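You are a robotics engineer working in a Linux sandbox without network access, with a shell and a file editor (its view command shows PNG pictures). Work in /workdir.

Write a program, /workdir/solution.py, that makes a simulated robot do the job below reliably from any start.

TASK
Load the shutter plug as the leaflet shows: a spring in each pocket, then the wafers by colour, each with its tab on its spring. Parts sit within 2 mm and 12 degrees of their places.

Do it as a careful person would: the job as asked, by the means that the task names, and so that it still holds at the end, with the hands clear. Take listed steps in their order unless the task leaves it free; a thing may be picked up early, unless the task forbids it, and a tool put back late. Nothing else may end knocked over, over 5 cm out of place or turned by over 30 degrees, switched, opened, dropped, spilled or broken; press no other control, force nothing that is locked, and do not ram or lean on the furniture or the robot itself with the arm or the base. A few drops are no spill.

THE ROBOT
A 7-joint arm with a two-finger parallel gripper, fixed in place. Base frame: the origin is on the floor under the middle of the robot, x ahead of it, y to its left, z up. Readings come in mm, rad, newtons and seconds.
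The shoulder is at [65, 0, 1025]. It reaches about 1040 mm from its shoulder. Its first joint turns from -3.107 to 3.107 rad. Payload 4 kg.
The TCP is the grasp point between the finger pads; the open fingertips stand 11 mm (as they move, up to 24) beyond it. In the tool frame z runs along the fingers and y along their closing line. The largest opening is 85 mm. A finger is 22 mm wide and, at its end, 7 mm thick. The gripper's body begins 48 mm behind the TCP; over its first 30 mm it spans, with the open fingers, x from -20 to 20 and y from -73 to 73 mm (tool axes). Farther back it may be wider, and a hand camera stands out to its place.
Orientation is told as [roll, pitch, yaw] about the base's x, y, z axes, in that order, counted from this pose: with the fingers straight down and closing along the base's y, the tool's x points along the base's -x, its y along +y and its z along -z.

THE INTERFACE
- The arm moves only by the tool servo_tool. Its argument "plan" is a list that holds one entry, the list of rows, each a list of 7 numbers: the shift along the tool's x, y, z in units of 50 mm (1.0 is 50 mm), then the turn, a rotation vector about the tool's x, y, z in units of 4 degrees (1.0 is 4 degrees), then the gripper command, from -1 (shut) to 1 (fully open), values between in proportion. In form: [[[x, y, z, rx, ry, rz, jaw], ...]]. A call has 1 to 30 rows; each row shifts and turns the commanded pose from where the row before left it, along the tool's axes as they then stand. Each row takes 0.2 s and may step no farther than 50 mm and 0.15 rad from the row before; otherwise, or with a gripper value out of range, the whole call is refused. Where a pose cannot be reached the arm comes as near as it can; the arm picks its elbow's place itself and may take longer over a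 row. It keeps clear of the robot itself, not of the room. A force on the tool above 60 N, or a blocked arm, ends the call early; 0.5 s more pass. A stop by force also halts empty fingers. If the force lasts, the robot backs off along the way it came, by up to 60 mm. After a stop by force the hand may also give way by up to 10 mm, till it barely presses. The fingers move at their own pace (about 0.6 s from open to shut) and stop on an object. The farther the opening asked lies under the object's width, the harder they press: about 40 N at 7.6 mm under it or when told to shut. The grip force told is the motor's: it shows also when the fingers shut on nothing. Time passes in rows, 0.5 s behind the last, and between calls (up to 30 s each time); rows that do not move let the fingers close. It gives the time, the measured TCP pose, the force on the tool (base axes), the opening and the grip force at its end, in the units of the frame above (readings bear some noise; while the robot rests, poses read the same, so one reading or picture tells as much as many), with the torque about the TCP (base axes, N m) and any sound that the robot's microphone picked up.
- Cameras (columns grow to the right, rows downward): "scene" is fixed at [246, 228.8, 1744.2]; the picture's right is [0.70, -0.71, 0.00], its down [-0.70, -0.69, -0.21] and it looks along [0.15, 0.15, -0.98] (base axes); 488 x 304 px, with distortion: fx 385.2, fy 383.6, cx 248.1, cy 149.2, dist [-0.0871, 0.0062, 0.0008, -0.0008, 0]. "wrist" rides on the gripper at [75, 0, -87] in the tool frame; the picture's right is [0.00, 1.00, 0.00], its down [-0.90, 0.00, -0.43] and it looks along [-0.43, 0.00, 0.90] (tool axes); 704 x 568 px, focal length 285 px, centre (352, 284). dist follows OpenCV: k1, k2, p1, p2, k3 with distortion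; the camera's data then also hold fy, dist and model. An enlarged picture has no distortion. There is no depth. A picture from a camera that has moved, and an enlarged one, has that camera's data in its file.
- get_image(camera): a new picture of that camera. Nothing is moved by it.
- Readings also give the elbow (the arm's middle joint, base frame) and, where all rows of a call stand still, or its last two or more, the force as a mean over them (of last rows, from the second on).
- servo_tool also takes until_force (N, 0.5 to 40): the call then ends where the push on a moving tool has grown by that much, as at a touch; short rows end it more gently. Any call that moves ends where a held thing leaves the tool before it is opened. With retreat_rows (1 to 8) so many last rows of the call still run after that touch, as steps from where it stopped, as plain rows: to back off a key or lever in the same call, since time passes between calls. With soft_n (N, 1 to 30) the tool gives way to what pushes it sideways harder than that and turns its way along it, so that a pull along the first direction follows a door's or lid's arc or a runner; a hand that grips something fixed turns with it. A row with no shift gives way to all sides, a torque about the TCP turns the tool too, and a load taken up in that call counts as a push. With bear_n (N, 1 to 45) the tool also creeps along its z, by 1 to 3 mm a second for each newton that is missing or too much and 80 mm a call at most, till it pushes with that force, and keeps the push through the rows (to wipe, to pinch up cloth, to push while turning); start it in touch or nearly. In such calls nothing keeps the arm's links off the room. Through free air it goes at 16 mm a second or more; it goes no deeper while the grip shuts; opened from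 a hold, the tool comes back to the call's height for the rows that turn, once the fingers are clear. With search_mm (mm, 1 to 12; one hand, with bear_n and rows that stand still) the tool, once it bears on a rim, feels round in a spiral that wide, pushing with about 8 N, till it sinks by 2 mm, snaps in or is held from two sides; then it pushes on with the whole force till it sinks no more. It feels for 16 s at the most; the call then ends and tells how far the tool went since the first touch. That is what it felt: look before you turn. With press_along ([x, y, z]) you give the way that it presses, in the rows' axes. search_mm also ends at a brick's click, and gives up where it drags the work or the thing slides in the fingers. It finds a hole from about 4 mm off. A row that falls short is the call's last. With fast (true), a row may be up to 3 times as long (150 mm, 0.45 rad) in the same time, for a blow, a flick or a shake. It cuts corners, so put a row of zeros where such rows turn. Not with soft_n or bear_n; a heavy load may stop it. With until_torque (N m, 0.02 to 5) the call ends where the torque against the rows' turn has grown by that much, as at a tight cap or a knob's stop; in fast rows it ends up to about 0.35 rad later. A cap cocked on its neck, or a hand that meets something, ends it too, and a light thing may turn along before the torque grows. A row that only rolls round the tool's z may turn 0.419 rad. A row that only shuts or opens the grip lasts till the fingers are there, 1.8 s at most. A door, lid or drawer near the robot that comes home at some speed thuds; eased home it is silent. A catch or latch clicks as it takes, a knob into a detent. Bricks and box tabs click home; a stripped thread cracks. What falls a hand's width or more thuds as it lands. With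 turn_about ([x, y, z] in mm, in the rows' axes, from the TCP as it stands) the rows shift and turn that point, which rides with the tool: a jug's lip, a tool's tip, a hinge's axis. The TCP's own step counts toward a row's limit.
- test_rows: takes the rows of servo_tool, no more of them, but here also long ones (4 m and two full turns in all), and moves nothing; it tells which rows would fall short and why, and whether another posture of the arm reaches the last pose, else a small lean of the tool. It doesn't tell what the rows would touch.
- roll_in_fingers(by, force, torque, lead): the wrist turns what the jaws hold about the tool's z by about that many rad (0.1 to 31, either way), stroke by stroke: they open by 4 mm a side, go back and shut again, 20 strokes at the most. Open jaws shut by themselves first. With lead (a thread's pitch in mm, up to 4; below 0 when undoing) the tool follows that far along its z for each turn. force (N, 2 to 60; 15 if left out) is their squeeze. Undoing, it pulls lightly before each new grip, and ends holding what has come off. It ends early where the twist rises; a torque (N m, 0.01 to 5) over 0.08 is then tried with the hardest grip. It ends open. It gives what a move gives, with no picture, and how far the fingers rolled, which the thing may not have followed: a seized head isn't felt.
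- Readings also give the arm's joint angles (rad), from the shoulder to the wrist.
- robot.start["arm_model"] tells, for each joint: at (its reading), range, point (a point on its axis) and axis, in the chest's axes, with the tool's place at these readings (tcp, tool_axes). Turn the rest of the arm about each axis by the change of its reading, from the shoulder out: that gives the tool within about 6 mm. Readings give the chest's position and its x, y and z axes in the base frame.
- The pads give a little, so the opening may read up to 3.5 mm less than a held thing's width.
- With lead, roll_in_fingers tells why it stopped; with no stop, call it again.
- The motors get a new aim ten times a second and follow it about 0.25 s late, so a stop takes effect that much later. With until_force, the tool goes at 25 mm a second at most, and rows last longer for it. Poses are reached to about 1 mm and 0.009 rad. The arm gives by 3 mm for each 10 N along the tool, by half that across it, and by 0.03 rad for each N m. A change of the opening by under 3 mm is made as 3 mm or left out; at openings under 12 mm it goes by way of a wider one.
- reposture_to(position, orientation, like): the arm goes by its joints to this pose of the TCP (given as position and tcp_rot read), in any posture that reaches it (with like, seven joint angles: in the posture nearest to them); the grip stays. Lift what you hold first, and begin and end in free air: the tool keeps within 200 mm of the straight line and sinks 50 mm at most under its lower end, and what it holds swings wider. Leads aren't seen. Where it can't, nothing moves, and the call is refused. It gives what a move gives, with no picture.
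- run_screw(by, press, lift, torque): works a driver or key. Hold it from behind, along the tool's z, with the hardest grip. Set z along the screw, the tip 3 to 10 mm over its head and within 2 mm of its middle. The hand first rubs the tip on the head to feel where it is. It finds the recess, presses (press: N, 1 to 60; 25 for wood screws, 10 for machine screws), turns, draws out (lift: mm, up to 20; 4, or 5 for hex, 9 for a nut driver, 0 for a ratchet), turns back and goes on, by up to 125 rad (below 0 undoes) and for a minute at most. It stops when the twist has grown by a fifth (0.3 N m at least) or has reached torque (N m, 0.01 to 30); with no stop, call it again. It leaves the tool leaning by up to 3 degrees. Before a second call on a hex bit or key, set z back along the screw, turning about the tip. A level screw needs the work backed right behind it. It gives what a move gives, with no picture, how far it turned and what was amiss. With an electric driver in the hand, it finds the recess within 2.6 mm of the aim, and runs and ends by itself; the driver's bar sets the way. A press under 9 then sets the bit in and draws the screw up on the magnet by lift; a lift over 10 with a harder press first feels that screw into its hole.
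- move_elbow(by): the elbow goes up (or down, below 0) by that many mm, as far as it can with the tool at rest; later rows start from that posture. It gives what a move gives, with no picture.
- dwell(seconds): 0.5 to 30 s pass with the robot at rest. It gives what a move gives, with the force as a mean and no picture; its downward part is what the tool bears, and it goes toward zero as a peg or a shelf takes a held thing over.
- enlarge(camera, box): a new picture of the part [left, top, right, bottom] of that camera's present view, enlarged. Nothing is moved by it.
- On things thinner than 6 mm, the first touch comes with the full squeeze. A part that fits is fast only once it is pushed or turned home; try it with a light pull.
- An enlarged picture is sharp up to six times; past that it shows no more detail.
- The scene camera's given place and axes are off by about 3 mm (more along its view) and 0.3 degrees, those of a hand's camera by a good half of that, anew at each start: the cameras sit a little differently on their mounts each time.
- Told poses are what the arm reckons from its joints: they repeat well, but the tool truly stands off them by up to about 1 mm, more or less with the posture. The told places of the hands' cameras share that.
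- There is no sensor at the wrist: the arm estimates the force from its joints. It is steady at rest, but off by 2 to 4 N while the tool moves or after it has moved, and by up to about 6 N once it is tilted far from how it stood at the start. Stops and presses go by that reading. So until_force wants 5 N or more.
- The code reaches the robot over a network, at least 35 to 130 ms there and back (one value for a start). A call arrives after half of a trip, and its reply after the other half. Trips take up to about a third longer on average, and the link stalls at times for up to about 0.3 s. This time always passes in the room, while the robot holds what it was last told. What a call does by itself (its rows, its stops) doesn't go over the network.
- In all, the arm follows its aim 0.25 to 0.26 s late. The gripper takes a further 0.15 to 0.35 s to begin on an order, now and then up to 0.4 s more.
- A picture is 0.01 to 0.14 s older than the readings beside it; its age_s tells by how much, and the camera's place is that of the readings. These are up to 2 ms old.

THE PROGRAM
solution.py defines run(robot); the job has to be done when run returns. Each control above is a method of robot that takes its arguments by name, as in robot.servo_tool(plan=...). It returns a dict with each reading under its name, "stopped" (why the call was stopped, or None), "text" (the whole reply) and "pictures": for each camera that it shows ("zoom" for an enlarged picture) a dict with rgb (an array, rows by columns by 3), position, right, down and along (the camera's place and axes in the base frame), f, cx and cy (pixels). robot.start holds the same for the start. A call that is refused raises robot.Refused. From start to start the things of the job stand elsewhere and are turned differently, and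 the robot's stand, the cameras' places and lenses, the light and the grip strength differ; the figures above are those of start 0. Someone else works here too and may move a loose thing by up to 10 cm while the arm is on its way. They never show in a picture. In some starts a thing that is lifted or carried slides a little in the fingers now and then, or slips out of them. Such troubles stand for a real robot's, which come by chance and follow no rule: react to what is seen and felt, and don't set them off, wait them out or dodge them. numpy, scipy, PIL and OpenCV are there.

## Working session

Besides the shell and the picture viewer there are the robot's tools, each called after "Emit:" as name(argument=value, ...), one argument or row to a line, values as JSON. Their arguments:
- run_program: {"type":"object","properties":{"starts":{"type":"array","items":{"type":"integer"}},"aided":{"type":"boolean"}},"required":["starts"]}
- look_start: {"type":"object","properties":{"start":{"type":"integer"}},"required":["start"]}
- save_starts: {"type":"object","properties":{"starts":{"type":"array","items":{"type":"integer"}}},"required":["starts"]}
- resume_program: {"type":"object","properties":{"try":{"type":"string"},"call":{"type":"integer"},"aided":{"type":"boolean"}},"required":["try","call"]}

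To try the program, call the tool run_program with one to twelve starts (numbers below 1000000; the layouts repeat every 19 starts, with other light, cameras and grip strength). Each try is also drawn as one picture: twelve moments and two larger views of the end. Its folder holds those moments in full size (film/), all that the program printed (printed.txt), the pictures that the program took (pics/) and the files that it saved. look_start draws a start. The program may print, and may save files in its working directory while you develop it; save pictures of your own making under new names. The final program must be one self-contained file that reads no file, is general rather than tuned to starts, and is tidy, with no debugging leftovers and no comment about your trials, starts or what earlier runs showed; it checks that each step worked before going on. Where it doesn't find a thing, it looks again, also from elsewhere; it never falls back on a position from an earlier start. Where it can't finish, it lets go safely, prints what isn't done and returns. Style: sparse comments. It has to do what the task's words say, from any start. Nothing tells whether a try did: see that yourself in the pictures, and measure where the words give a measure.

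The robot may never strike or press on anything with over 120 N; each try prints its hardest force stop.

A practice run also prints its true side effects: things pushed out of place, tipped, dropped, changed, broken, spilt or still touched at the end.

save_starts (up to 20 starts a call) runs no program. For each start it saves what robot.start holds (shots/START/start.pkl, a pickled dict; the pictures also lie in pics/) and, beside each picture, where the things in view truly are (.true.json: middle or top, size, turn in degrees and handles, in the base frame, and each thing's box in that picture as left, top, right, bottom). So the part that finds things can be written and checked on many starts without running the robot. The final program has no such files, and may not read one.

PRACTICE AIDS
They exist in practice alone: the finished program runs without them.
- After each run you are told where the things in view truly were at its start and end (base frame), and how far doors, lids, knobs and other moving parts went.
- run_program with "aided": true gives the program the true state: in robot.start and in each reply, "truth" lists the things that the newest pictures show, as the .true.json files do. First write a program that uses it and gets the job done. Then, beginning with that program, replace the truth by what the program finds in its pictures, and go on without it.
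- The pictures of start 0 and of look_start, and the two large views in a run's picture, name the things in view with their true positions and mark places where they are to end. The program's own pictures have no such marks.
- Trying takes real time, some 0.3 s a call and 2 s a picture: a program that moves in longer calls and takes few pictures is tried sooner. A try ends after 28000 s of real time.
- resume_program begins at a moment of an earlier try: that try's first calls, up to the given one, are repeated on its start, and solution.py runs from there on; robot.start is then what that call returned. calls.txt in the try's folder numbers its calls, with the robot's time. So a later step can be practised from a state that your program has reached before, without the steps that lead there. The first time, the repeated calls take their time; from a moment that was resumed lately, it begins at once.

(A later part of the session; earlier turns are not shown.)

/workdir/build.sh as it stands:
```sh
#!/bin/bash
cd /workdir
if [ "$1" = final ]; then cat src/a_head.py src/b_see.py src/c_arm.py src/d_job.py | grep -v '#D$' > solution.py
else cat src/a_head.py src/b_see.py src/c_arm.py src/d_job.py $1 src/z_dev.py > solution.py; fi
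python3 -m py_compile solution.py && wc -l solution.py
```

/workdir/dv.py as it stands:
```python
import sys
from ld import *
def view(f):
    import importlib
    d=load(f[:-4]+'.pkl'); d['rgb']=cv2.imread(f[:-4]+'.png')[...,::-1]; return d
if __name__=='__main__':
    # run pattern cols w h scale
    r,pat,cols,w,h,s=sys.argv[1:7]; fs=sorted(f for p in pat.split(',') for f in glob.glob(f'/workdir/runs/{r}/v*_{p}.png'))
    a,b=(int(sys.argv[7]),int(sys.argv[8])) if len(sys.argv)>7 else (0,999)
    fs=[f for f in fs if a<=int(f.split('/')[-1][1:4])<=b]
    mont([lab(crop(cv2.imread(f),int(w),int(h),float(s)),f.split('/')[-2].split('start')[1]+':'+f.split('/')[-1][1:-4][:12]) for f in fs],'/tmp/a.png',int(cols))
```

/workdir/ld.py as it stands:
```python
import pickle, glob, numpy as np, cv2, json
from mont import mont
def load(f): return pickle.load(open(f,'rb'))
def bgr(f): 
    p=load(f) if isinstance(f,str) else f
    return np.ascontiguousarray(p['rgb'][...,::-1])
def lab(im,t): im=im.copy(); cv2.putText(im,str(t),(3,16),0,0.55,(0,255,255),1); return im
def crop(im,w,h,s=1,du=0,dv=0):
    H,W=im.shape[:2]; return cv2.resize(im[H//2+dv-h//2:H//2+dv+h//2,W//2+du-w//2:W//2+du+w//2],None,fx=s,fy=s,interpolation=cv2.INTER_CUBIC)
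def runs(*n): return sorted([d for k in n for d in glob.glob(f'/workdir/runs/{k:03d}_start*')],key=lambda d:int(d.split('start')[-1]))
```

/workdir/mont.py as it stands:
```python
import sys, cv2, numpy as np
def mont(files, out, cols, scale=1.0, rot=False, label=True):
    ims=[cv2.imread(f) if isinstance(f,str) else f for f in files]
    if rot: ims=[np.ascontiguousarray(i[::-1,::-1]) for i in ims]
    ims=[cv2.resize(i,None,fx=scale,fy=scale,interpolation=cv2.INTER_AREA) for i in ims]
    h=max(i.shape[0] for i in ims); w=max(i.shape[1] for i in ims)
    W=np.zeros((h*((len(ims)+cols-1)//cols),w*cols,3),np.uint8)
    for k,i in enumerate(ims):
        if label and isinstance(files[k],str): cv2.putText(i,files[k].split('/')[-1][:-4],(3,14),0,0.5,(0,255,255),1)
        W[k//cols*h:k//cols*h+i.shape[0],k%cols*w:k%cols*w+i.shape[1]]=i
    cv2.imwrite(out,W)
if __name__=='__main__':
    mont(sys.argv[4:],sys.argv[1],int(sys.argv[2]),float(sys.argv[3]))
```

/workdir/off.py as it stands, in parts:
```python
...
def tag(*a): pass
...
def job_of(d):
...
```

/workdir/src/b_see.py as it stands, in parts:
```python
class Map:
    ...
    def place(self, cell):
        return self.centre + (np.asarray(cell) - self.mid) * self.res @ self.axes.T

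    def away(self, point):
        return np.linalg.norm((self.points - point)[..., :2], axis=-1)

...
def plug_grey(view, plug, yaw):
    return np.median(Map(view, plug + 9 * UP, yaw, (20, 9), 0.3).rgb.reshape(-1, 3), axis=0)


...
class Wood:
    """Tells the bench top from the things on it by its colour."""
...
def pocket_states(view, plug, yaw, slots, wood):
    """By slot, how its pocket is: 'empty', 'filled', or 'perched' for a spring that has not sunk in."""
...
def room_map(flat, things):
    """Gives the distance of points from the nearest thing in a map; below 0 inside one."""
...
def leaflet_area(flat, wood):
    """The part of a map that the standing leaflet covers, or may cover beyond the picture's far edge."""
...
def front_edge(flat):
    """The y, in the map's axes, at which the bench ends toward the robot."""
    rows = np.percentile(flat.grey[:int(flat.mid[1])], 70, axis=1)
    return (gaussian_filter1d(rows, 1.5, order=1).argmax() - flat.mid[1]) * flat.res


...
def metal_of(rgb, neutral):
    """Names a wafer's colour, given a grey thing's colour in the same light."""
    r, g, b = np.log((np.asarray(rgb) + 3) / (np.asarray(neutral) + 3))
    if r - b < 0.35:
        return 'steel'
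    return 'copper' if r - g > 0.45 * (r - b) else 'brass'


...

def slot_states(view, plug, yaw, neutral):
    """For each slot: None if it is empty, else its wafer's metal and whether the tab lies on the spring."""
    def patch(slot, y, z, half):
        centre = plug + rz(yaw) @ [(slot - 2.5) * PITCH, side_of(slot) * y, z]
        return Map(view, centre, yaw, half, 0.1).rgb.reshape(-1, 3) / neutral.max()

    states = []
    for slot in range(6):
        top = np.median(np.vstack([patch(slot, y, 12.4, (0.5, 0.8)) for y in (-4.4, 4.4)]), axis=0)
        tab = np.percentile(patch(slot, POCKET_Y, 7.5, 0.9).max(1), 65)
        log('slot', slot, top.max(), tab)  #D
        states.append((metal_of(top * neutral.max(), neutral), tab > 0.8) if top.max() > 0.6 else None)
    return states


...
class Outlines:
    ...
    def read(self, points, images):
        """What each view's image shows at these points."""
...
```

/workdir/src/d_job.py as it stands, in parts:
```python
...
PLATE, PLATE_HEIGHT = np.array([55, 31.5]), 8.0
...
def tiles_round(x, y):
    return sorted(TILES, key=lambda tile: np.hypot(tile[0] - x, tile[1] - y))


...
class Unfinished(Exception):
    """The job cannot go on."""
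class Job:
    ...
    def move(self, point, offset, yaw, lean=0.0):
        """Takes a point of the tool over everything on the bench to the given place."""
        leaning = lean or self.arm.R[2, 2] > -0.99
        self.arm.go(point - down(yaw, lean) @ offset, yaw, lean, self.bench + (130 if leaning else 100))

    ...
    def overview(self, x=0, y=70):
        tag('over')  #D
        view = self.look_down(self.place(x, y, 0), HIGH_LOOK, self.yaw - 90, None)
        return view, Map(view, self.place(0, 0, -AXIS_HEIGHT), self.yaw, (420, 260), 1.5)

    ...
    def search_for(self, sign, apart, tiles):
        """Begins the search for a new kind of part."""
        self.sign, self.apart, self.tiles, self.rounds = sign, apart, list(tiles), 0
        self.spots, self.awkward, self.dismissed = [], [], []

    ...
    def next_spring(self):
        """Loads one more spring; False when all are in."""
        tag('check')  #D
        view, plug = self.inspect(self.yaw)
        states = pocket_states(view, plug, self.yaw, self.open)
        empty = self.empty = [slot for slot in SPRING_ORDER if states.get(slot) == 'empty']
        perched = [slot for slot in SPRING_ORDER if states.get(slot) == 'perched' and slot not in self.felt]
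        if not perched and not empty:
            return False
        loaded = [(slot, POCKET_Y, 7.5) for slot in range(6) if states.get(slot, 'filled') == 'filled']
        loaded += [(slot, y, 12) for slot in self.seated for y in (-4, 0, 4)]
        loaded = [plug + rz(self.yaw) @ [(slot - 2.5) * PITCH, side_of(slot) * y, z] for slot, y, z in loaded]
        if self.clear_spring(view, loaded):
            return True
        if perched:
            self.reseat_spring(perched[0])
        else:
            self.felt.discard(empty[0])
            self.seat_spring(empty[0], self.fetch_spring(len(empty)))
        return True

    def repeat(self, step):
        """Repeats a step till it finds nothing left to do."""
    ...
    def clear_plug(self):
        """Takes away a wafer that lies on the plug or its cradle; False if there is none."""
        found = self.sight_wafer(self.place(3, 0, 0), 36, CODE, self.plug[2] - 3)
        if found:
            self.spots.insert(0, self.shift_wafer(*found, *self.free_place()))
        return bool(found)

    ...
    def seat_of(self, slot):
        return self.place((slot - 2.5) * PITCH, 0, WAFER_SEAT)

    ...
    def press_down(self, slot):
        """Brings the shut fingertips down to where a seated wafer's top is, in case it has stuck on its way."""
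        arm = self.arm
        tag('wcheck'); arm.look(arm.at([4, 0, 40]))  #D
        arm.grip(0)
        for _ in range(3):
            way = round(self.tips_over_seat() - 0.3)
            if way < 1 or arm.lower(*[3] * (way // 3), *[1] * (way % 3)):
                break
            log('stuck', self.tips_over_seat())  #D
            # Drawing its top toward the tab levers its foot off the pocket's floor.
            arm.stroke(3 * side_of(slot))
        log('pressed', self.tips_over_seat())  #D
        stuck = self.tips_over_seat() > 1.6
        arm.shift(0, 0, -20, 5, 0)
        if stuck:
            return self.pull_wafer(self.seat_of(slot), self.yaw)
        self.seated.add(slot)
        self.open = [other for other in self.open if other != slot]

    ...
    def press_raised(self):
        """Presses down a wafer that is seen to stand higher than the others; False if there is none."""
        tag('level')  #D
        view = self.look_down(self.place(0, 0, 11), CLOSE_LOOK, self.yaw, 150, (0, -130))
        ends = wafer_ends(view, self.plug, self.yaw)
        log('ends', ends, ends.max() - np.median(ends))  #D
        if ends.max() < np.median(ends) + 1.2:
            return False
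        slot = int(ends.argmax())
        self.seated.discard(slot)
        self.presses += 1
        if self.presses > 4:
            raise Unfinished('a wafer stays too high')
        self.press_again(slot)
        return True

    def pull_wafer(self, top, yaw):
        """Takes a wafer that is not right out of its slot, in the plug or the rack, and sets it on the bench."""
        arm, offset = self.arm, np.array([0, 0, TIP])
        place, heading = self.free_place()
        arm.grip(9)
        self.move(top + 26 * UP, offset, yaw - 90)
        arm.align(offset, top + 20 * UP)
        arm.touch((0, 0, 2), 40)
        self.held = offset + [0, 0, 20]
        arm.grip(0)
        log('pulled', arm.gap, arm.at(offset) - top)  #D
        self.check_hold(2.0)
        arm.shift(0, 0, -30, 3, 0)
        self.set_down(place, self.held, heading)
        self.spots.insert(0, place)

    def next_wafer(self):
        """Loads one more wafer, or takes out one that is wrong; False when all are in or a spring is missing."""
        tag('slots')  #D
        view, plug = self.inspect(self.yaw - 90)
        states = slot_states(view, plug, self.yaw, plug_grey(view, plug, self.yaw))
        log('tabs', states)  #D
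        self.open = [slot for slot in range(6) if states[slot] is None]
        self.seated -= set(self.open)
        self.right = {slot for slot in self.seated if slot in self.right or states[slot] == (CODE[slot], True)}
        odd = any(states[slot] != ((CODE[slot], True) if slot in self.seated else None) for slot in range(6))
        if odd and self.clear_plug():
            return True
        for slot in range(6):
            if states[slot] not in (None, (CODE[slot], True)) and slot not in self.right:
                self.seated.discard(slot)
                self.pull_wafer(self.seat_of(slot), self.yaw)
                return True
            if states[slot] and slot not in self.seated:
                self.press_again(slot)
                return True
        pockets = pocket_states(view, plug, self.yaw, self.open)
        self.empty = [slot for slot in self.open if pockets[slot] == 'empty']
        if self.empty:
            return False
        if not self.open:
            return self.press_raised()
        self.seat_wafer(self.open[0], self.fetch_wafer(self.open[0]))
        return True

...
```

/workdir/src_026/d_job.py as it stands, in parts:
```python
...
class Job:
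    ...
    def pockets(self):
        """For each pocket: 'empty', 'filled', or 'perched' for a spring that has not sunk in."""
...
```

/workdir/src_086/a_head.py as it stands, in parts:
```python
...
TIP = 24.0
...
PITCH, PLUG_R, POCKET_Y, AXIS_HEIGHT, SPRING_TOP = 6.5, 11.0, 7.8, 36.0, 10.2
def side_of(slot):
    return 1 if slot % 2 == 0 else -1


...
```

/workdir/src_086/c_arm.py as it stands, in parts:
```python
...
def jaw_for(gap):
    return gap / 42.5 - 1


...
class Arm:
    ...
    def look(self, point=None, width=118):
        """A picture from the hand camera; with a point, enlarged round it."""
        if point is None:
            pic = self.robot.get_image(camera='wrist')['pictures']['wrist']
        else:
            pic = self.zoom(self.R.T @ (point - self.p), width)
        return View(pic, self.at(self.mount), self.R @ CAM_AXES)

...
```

```bash
cd /workdir && python3 - <<'E'
s=open('src/d_job.py').read()
def rep(a,b):
    global s
    assert s.count(a)==1,(a,s.count(a)); s=s.replace(a,b)
rep("states = pocket_states(view, plug, self.yaw, self.open)\n        empty","states = pocket_states(view, plug, self.yaw, self.open, self.wood)\n        empty")
rep('''        states = slot_states(view, plug, self.yaw, plug_grey(view, plug, self.yaw))
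''','''        pockets = pocket_states(view, plug, self.yaw, range(6), self.wood)
        states = slot_states(view, plug, self.yaw, pockets)
''')
rep('''                self.seated.discard(slot)
                self.pull_wafer(self.seat_of(slot), self.yaw)
                return True
''','''                self.unseat_wafer(slot)
                return True
''')
rep('''        pockets = pocket_states(view, plug, self.yaw, self.open)
        self.empty = [slot for slot in self.open if pockets[slot] == 'empty']
''','''        sound = lambda slot: pockets[slot] == 'filled' or pockets[slot] == 'perched' and slot in self.felt
        self.empty = [slot for slot in self.open if not sound(slot)]
''')
rep("        if odd and self.clear_plug():","        if (odd or 'perched' in pockets.values()) and self.clear_plug():")
rep("            return self.pull_wafer(self.seat_of(slot), self.yaw)\n","            return self.unseat_wafer(slot)\n")
rep('''    def pull_wafer(self, top, yaw):
        """Takes a wafer that is not right out of its slot, in the plug or the rack, and sets it on the bench."""
        arm, offset = self.arm, np.array([0, 0, TIP])
''','''    def pull_wafer(self, top, yaw, x=0):
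        """Takes a wafer that is not right out of the plug or the rack, at the tool's x, and sets it on the bench."""
        arm, offset = self.arm, np.array([x, 0, TIP])
''')
rep('''    def next_wafer(self):''','''    def unseat_wafer(self, slot):
        """Pulls a wafer out of the plug, with the fingers clear of its spring."""
        self.seated.discard(slot)
        self.felt.discard(slot)
        self.pull_wafer(self.seat_of(slot), self.yaw, 5 * side_of(slot))

    def next_wafer(self):''')
open('src/d_job.py','w').write(s)
s=open('src/b_see.py').read()
rep('''def slot_states(view, plug, yaw, neutral):
    """For each slot: None if it is empty, else its wafer's metal and whether the tab lies on the spring."""
''','''def slot_states(view, plug, yaw, pockets):
    """For each slot: None if it is empty, else its wafer's metal and whether the tab lies on the spring."""
    neutral = plug_grey(view, plug, yaw)

''')
rep('''        states.append((metal_of(top * neutral.max(), neutral), tab > 0.8) if top.max() > 0.6 else None)
''','''        on_spring = tab > 0.8 and pockets[slot] == 'filled'
        states.append((metal_of(top * neutral.max(), neutral), on_spring) if top.max() > 0.6 else None)
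''')
open('src/b_see.py','w').write(s)
E
head -14 runs/086_start6001/log.txt; grep -n "follow\|^fit\|^slid" runs/086_start6001/log.txt | tail -12; tail -12 runs/086_start6001/calls.txt; cat src/x_press.py src/x_stick.py
```

```text
mount [ 72.31   0.72 -87.15] 0.9882352941176471
      [v001_find_plug t=8.5]
      [v002_find_plug t=8.5]
plug [459.15 424.61 773.66] -45.028227524763935 1.0
      [v003_plug t=14.5]
fit (array([459.57, 424.36, 775.62]), -45.0765881248867, 0.9754098360655737)
      [v004_plug t=15.8]
fit (array([459.39, 424.14, 775.45]), -45.08707360914359, 0.9590163934426229)
      [v005_over t=20.5]
front -226.5
      [v006_check t=24.0]
slid -0.5000000000000036 [-0.38 -0.02  0.  ] 0.9754098360655737
pockets [-0.56 -0.79 -0.67 -0.86 -0.62 -0.84] [-0.01  0.01  0.04  0.06  0.07  0.02] [2.96 2.95 3.   0.91 0.96 2.91]
stray [-14.72   6.23   4.  ] 66 0.027377478778362274
461:slid -0.3000000000000007 [-0.19  0.42  0.  ] 0.9698795180722891
533:slid -0.3000000000000007 [-0.2   0.25  0.  ] 0.9698795180722891
636:follow [-0.1  -0.08  0.  ] 0.8740157480314961
655:slid -0.3000000000000007 [-0.12  0.3   0.  ] 0.9664429530201343
679:follow [0.03 0.04 0.  ] 0.8666666666666667
701:slid -0.10000000000000142 [0.01 0.09 0.  ] 0.8863636363636364
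718:follow [-0.06 -0.1   0.  ] 0.8456375838926175
737:slid -3.552713678800501e-15 [0.07 0.2  0.  ] 0.8739130434782608
756:follow [-0.19 -0.09  0.  ] 0.8380952380952381
774:slid 0.1999999999999993 [0.26 0.13 0.  ] 0.8571428571428571
791:follow [0.05 0.02 0.  ] 0.7727272727272727
823:slid -0.6000000000000014 [-0.51  0.72  0.  ] 0.8024691358024691
1123 1760.6 s servo_tool
1124 1761.7 s servo_tool
1125 1763.1 s servo_tool
1126 1764.8 s servo_tool
1127 1764.9 s enlarge
1128 1768.6 s servo_tool
1129 1768.6 s enlarge
1130 1770.4 s servo_tool
1131 1770.5 s enlarge
1132 1772.1 s servo_tool
1133 1772.1 s enlarge
1134 1774.3 s servo_tool


def work(self):
    a = self.arm
    a.mount = np.array([76.27, 1.2, -89.62]); a.jaw = jaw_for(14)
    self.plug, self.yaw = np.array([459.55, 353.75, 776.15]), -44.84
    self.bench = 740.1; self.seated = set(range(6))
    for rep in range(2):
        for side in (-100, -120, -141, -168):
            tag(f's{-side}'); self.look_down(self.place(0, 0, 11), CLOSE_LOOK, self.yaw, 118, (0, side))
        self.move(self.seat_of(5) + 19 * UP, [4, 0, TIP], self.yaw - 90)
        self.open = [5]; self.press_down(5)
Job.work = work

_seat = Job.seat_wafer
def seat(self, slot, held):
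    if not hasattr(self, 'rng'): self.rng, self.done = np.random.default_rng(int(abs(self.plug[0] * 1000))), set()
    off = 0 if slot in self.done else self.rng.choice([0.7, 1.0, 1.3])
    self.done.add(slot)
    log('KNOCKED offset', slot, off)
    _seat(self, slot, held - [off * side_of(slot), 0, 0])
    log('SEATED', slot, self.arm.reply['t'])
Job.seat_wafer = seat
```

```bash
cd /workdir && python3 - <<'E'
from off import *
j=job_of('runs/086_start6001'); print(j.neutral,j.plug,j.yaw)
open('src/x_raised.py','w').write(f'''

def work(self):
    a = self.arm
    a.mount = np.array([72.31, 0.72, -87.15]); a.jaw = jaw_for(14)
    self.plug, self.yaw, self.neutral = np.array({list(map(float,j.plug))}), {float(j.yaw)}, np.array({list(map(float,j.neutral))})
    self.measured, self.bench = self.plug, self.plug[2] - AXIS_HEIGHT
    self.seated, self.open, self.right, self.empty = set(range(6)), [], set(range(5)), []
    _, flat = self.overview()
    self.wood = Wood(flat.rgb[flat.away(self.place(0, -60, 0)) < 130], self.neutral)
    self.leaflet_room = room_map(flat, leaflet_area(flat, self.wood))
    self.front = front_edge(flat)
    self.cradle, self.ledge = self.plug.copy(), self.place(-PLATE[0], 0, PLATE_HEIGHT - AXIS_HEIGHT)
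    for _ in range(3):
        self.search_for(patches, 16, tiles_round(100, -60))
        self.repeat(self.next_wafer)
        if not self.empty:
            self.move(self.place(0, 0, 40), [10, 0, TIP], self.yaw); tag('end'); self.arm.look(self.place(0, 0, 10))
            return
        self.search_for(glints, 10, tiles_round(0, -60))
        self.repeat(self.next_spring)
    raise Unfinished('the springs do not stay in')
Job.work = work
''')
E
./build.sh src/x_raised.py
```

```text
[88.38 89.75 81.42] [459.48 424.25 775.54] -45.08183086701514
1941 solution.py
```

Emit:
resume_program(
  try="086_start6001",
  call=1126,
)

```text
start 6001: the program ran to its end; ended at 2111 s after 238 calls; force stops 0; side effects: none; picture: runs/087_start6001/film.png
truly, at the start (base frame, mm): copper wafer middle [715.0, 322.0, 763.0], turned -43.0 degrees; wafer spring middle [380.0, 540.0, 746.0], turned -70.0 degrees; wafer spring middle [413.0, 518.0, 746.0], turned -102.0 degrees; copper wafer middle [695.0, 341.0, 763.0], turned -43.0 degrees; wafer spring middle [425.0, 492.0, 742.0], turned -137.0 degrees; shutter plug middle [460.0, 424.0, 776.0], turned -45.0 degrees; spring holder middle [309.0, 372.0, 750.0], turned -41.0 degrees; wafer holder middle [663.0, 369.0, 749.0], turned -43.0 degrees
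truly, at the end (base frame, mm): wafer spring middle [470.0, 426.0, 778.0], turned 128.0 degrees; copper wafer middle [465.0, 421.0, 778.0], turned -45.0 degrees; wafer spring middle [445.0, 428.0, 778.0], turned 123.0 degrees; brass wafer middle [468.0, 414.0, 778.0], turned 133.0 degrees; wafer spring middle [454.0, 419.0, 778.0], turned 89.0 degrees; steel wafer middle [458.0, 424.0, 778.0], turned 135.0 degrees; wafer spring middle [460.0, 435.0, 778.0], turned -59.0 degrees; steel wafer middle [456.0, 430.0, 778.0], turned -45.0 degrees; wafer spring middle [451.0, 444.0, 778.0], turned 155.0 degrees; copper wafer middle [447.0, 439.0, 778.0], turned -45.0 degrees; wafer spring middle [463.0, 410.0, 778.0], turned -26.0 degrees; brass wafer middle [449.0, 433.0, 778.0], turned 135.0 degrees; shutter plug middle [458.0, 427.0, 776.0], turned -45.0 degrees; spring holder middle [309.0, 372.0, 750.0], turned -41.0 degrees; leaflet middle [543.0, 692.0, 873.0], turned -43.0 degrees; wafer holder middle [662.0, 369.0, 749.0], turned -43.0 degrees
```

```bash
cd /workdir && d=runs/087_start6001; grep -v "^lower\|^touch\|^slot [0-9] [0-9.]* [0-9.]*$" $d/log.txt | cut -c1-170; ls $d/*.png | wc -l; python3 mont.py /tmp/m.png 4 0.6 $(ls $d/v*.png | head -28)
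```

```text
      [v001_over t=1767.3]
      [v002_slots t=1769.4]
slid -1.1000000000000014 [-1.03  0.3   0.  ] 0.8024691358024691
pockets [ 0.15  0.    0.15  0.22 -0.07 -0.07] [ 0.01  0.02  0.01 -0.04  0.    0.07] [0.18 0.29 0.08 0.4  0.18 0.76] [0.86 0.81 0.77 0.92 0.76 6.12]
tabs [('copper', True), ('brass', True), ('steel', True), ('steel', True), ('copper', True), ('brass', False)]
      [v003_three t=1771.1]
      [v004_three t=1772.7]
      [v005_three t=1774.6]
pose [ 5.88  1.6  46.06] [-0.24 -0.28 -0.93] 0.8181285477157392 2955 steel
sunk True False
pose [-13.83   0.25  39.96] [ 0.36  0.87 -0.34] 0.7702786040325855 1074 steel
sunk True False
pose [ 13.33 -15.27  35.14] [-0.19 -0.93 -0.31] 0.689738431910396 77 steel
      [v006_over t=1780.3]
pulled 1.6 [-0.19  0.45 -0.65]
   STOP 1807.6 stopped in row 7: the held thing left the tool; the commanded pose is now the measured one [473.7, 417.6, 829.7] 0.0
Trying again: stopped in row 7: the held thing left the tool; the commanded pose is now the measured one
MISSED stopped in row 7: the held thing left the tool; the commanded pose is now the measured one [473.7 417.6 829.7] 0.0 [0.798, 0.853, 0.023, 1.258, -0.021, 1.026, 0.01
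   STOP 1807.6 stopped in row 7: the held thing left the tool; the commanded pose is now the measured one [473.7, 417.6, 829.7] 0.0
      [v007_missed t=1809.2]
      [v008_tile t=1811.2]
spot [ 10.51   0.04 -28.  ]
spot [-23.56   0.45 -28.  ]
spot [ -8.18  15.88 -28.  ]
spot [  7.69  15.9  -28.  ]
spot [ 26.38   0.06 -28.  ]
spot [ -7.69   0.01 -28.  ]
spot [-24.05  16.32 -28.  ]
spot [ 23.56  15.92 -28.  ]
spot [ 13.1  -15.59 -28.  ]
      [v009_slots t=1813.3]
slid -1.4000000000000021 [-1.31  0.25  0.  ] 0.7962962962962963
pockets [ 0.15  0.01  0.17  0.28 -0.05 -0.04] [ 0.03 -0.06 -0.02  0.05  0.03 -0.01] [0.16 0.29 0.29 0.43 0.33 0.98] [ 1.57  1.    0.79  1.38  1.51 13.45]
tabs [('copper', True), ('brass', True), ('steel', True), ('steel', True), ('copper', True), ('brass', False)]
      [v010_three t=1815.0]
      [v011_three t=1816.6]
      [v012_three t=1818.5]
pose [12.19  1.65 48.77] [ 0.34  0.   -0.94] 0.8374477436479626 2926 steel
sunk False False
pose [-11.68   1.63  48.58] [-0.17 -0.38 -0.91] 0.8172726823125431 1369 steel
sunk False False
pose [ 13.53 -16.12  33.65] [-0.99  0.12 -0.06] 0.6203558521035862 119 steel
      [v013_over t=1824.0]
pulled 2.0 [-0.2   0.46 -0.02]
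      [v014_down t=1862.9]
set down [ 0.46 -0.05 -1.62]
      [v015_slots t=1877.9]
slid -0.40000000000000213 [-0.32  0.29  0.  ] 0.7901234567901234
pockets [ 0.14 -0.    0.13  0.24 -0.08 -0.82] [ 0.01 -0.07  0.01  0.13 -0.    0.01] [0.36 0.32 0.4  0.54 0.41 2.98] [1.36 0.68 1.06 1.12 0.71 1.76]
tabs [('copper', True), ('brass', True), ('steel', True), ('steel', True), ('copper', True), None]
      [v016_check t=1881.8]
slid -0.7000000000000028 [-0.57  0.02  0.  ] 0.8010204081632653
pockets [-0.85] [0.03] [2.91] [1.59]
stray [-32.96   0.69   4.  ] 135 0.026024170219898224
      [v017_tile t=1887.6]
spot [  11.48 -116.85  -28.  ]
spot [ 39.19 -81.11 -28.  ]
      [v018_sight t=1889.4]
ring [380.1  332.6  749.74] -0.0 coil [381.68 336.33 741.54] 45 0.098
      [v019_sight t=1891.0]
ring [428.98 339.41 749.74] -0.0 coil [429.86 337.74 741.54] 135 0.012
      [v020_over t=1893.7]
free [  60. -143.  -36.] -45.08183086701514
      [v021_sight t=1895.9]
ring [380.48 333.77 749.74] -0.09 coil [381.83 336.33 741.54] 45 0.097
flat grip 4.0 270 5 19.0 [  10.63 -117.07  -36.  ] 90.08183086701514
      [v022_flat t=1919.5]
flat held 11.2 [0.33 0.4  0.76]
      [v023_down t=1931.5]
set down [-0.02 -0.19  0.67]
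      [v024_sight t=1943.8]
ring [401.37 281.22 749.74] -0.03 coil [398.33 282.76 741.54] 135 0.113
      [v025_corner t=1958.0]
corner [ 0.01  0.34 -0.57]
      [v026_corner t=1961.6]
      [v027_corner t=1964.2]
corner held 4.0
      [v028_down t=1970.7]
set down [ 0.88 -0.61  1.12]
      [v029_sight t=1984.6]
ring [399.61 282.74 749.74] 0.94 coil [402.83 282.76 741.54] 0 0.039
grip 4.0 -45.08183086701514 0.0
held [ 7.64  0.   30.89] 4.0
      [v030_held t=2008.8]
follow [0.42 0.07 0.  ] 0.9836065573770492
slot 5 0 [16.47 -8.95 13.9 ]
drawn [16.47 -7.11  7.9 ]
release [16.32 -7.26  4.7 ] [-0.8, -0.2, 1.3]
      [v031_check t=2024.5]
slid -0.40000000000000213 [-0.33  0.22  0.  ] 0.7959183673469388
pockets [0.29] [0.85] [0.47] [1.52]
      [v032_slots t=2028.3]
slid -0.10000000000000142 [-0.04  0.11  0.  ] 0.7551020408163265
pockets [0.14 0.06 0.18 0.24 0.03 0.35] [ 0.1  -0.01  0.01  0.08 -0.02  0.87] [0.34 0.18 0.45 0.54 0.33 0.4 ] [1.3  0.84 0.99 1.17 1.05 1.8 ]
tabs [('copper', True), ('brass', True), ('steel', True), ('steel', True), ('copper', True), None]
      [v033_over t=2031.4]
rack score 0.9314644932746887
rack (array([661.73, 369.38, 758.54]), 136.0)
      [v034_wafer t=2033.7]
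wafer 0 None
      [v035_wafer t=2035.0]
wafer 1 None
      [v036_wafer t=2036.2]
wafer 2 None
      [v037_wafer t=2037.5]
wafer 3 None
      [v038_wafer t=2038.8]
wafer 4 None
      [v039_wafer t=2040.1]
wafer 5 None
      [v040_tile t=2043.2]
spot [ 42.28 -81.91 -28.  ]
spot [ 54.11 -28.46 -28.  ]
      [v041_three t=2045.1]
      [v042_three t=2046.8]
      [v043_three t=2048.7]
pose [ 41.66 -82.47  11.11] [ 0.01  1.   -0.03] 0.9971055041510838 498 brass
sunk False True
      [v044_lpre t=2054.5]
side True True [428.23 338.35 761.54] [0.   0.07 0.  ] 0.5238095238095238
held [ 4.23  0.   36.95] 2.0
      [v045_wheld t=2074.4]
follow [-0.34  0.18  0.  ] 0.9318181818181818
slot 5 0 0 [16.04 -0.09 17.51]
release [15.82  0.4   1.91] 1.8650599999589303
      [v046_wrel t=2085.7]
      [v047_wcheck t=2089.6]
pressed 0.06505999995897582
      [v048_slots t=2101.9]
slid -0.3000000000000007 [-0.21  0.28  0.  ] 0.6975308641975309
pockets [ 0.19  0.05  0.17  0.27 -0.09  0.26] [ 0.02 -0.05  0.07  0.26  0.02  0.3 ] [0.34 0.24 0.4  0.51 0.33 0.43] [1.37 0.73 1.2  1.13 0.81 1.92]
tabs [('copper', True), ('brass', True), ('steel', True), ('steel', True), ('copper', True), ('brass', True)]
      [v049_level t=2105.7]
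ends [2.8 2.8 0.3 2.7 2.7 2.7] 0.10000000000000009
      [v050_end t=2107.6]
Done: six springs and six wafers are in.
      [v051_missed t=2109.2]
real time 162.01693081855774
52
```

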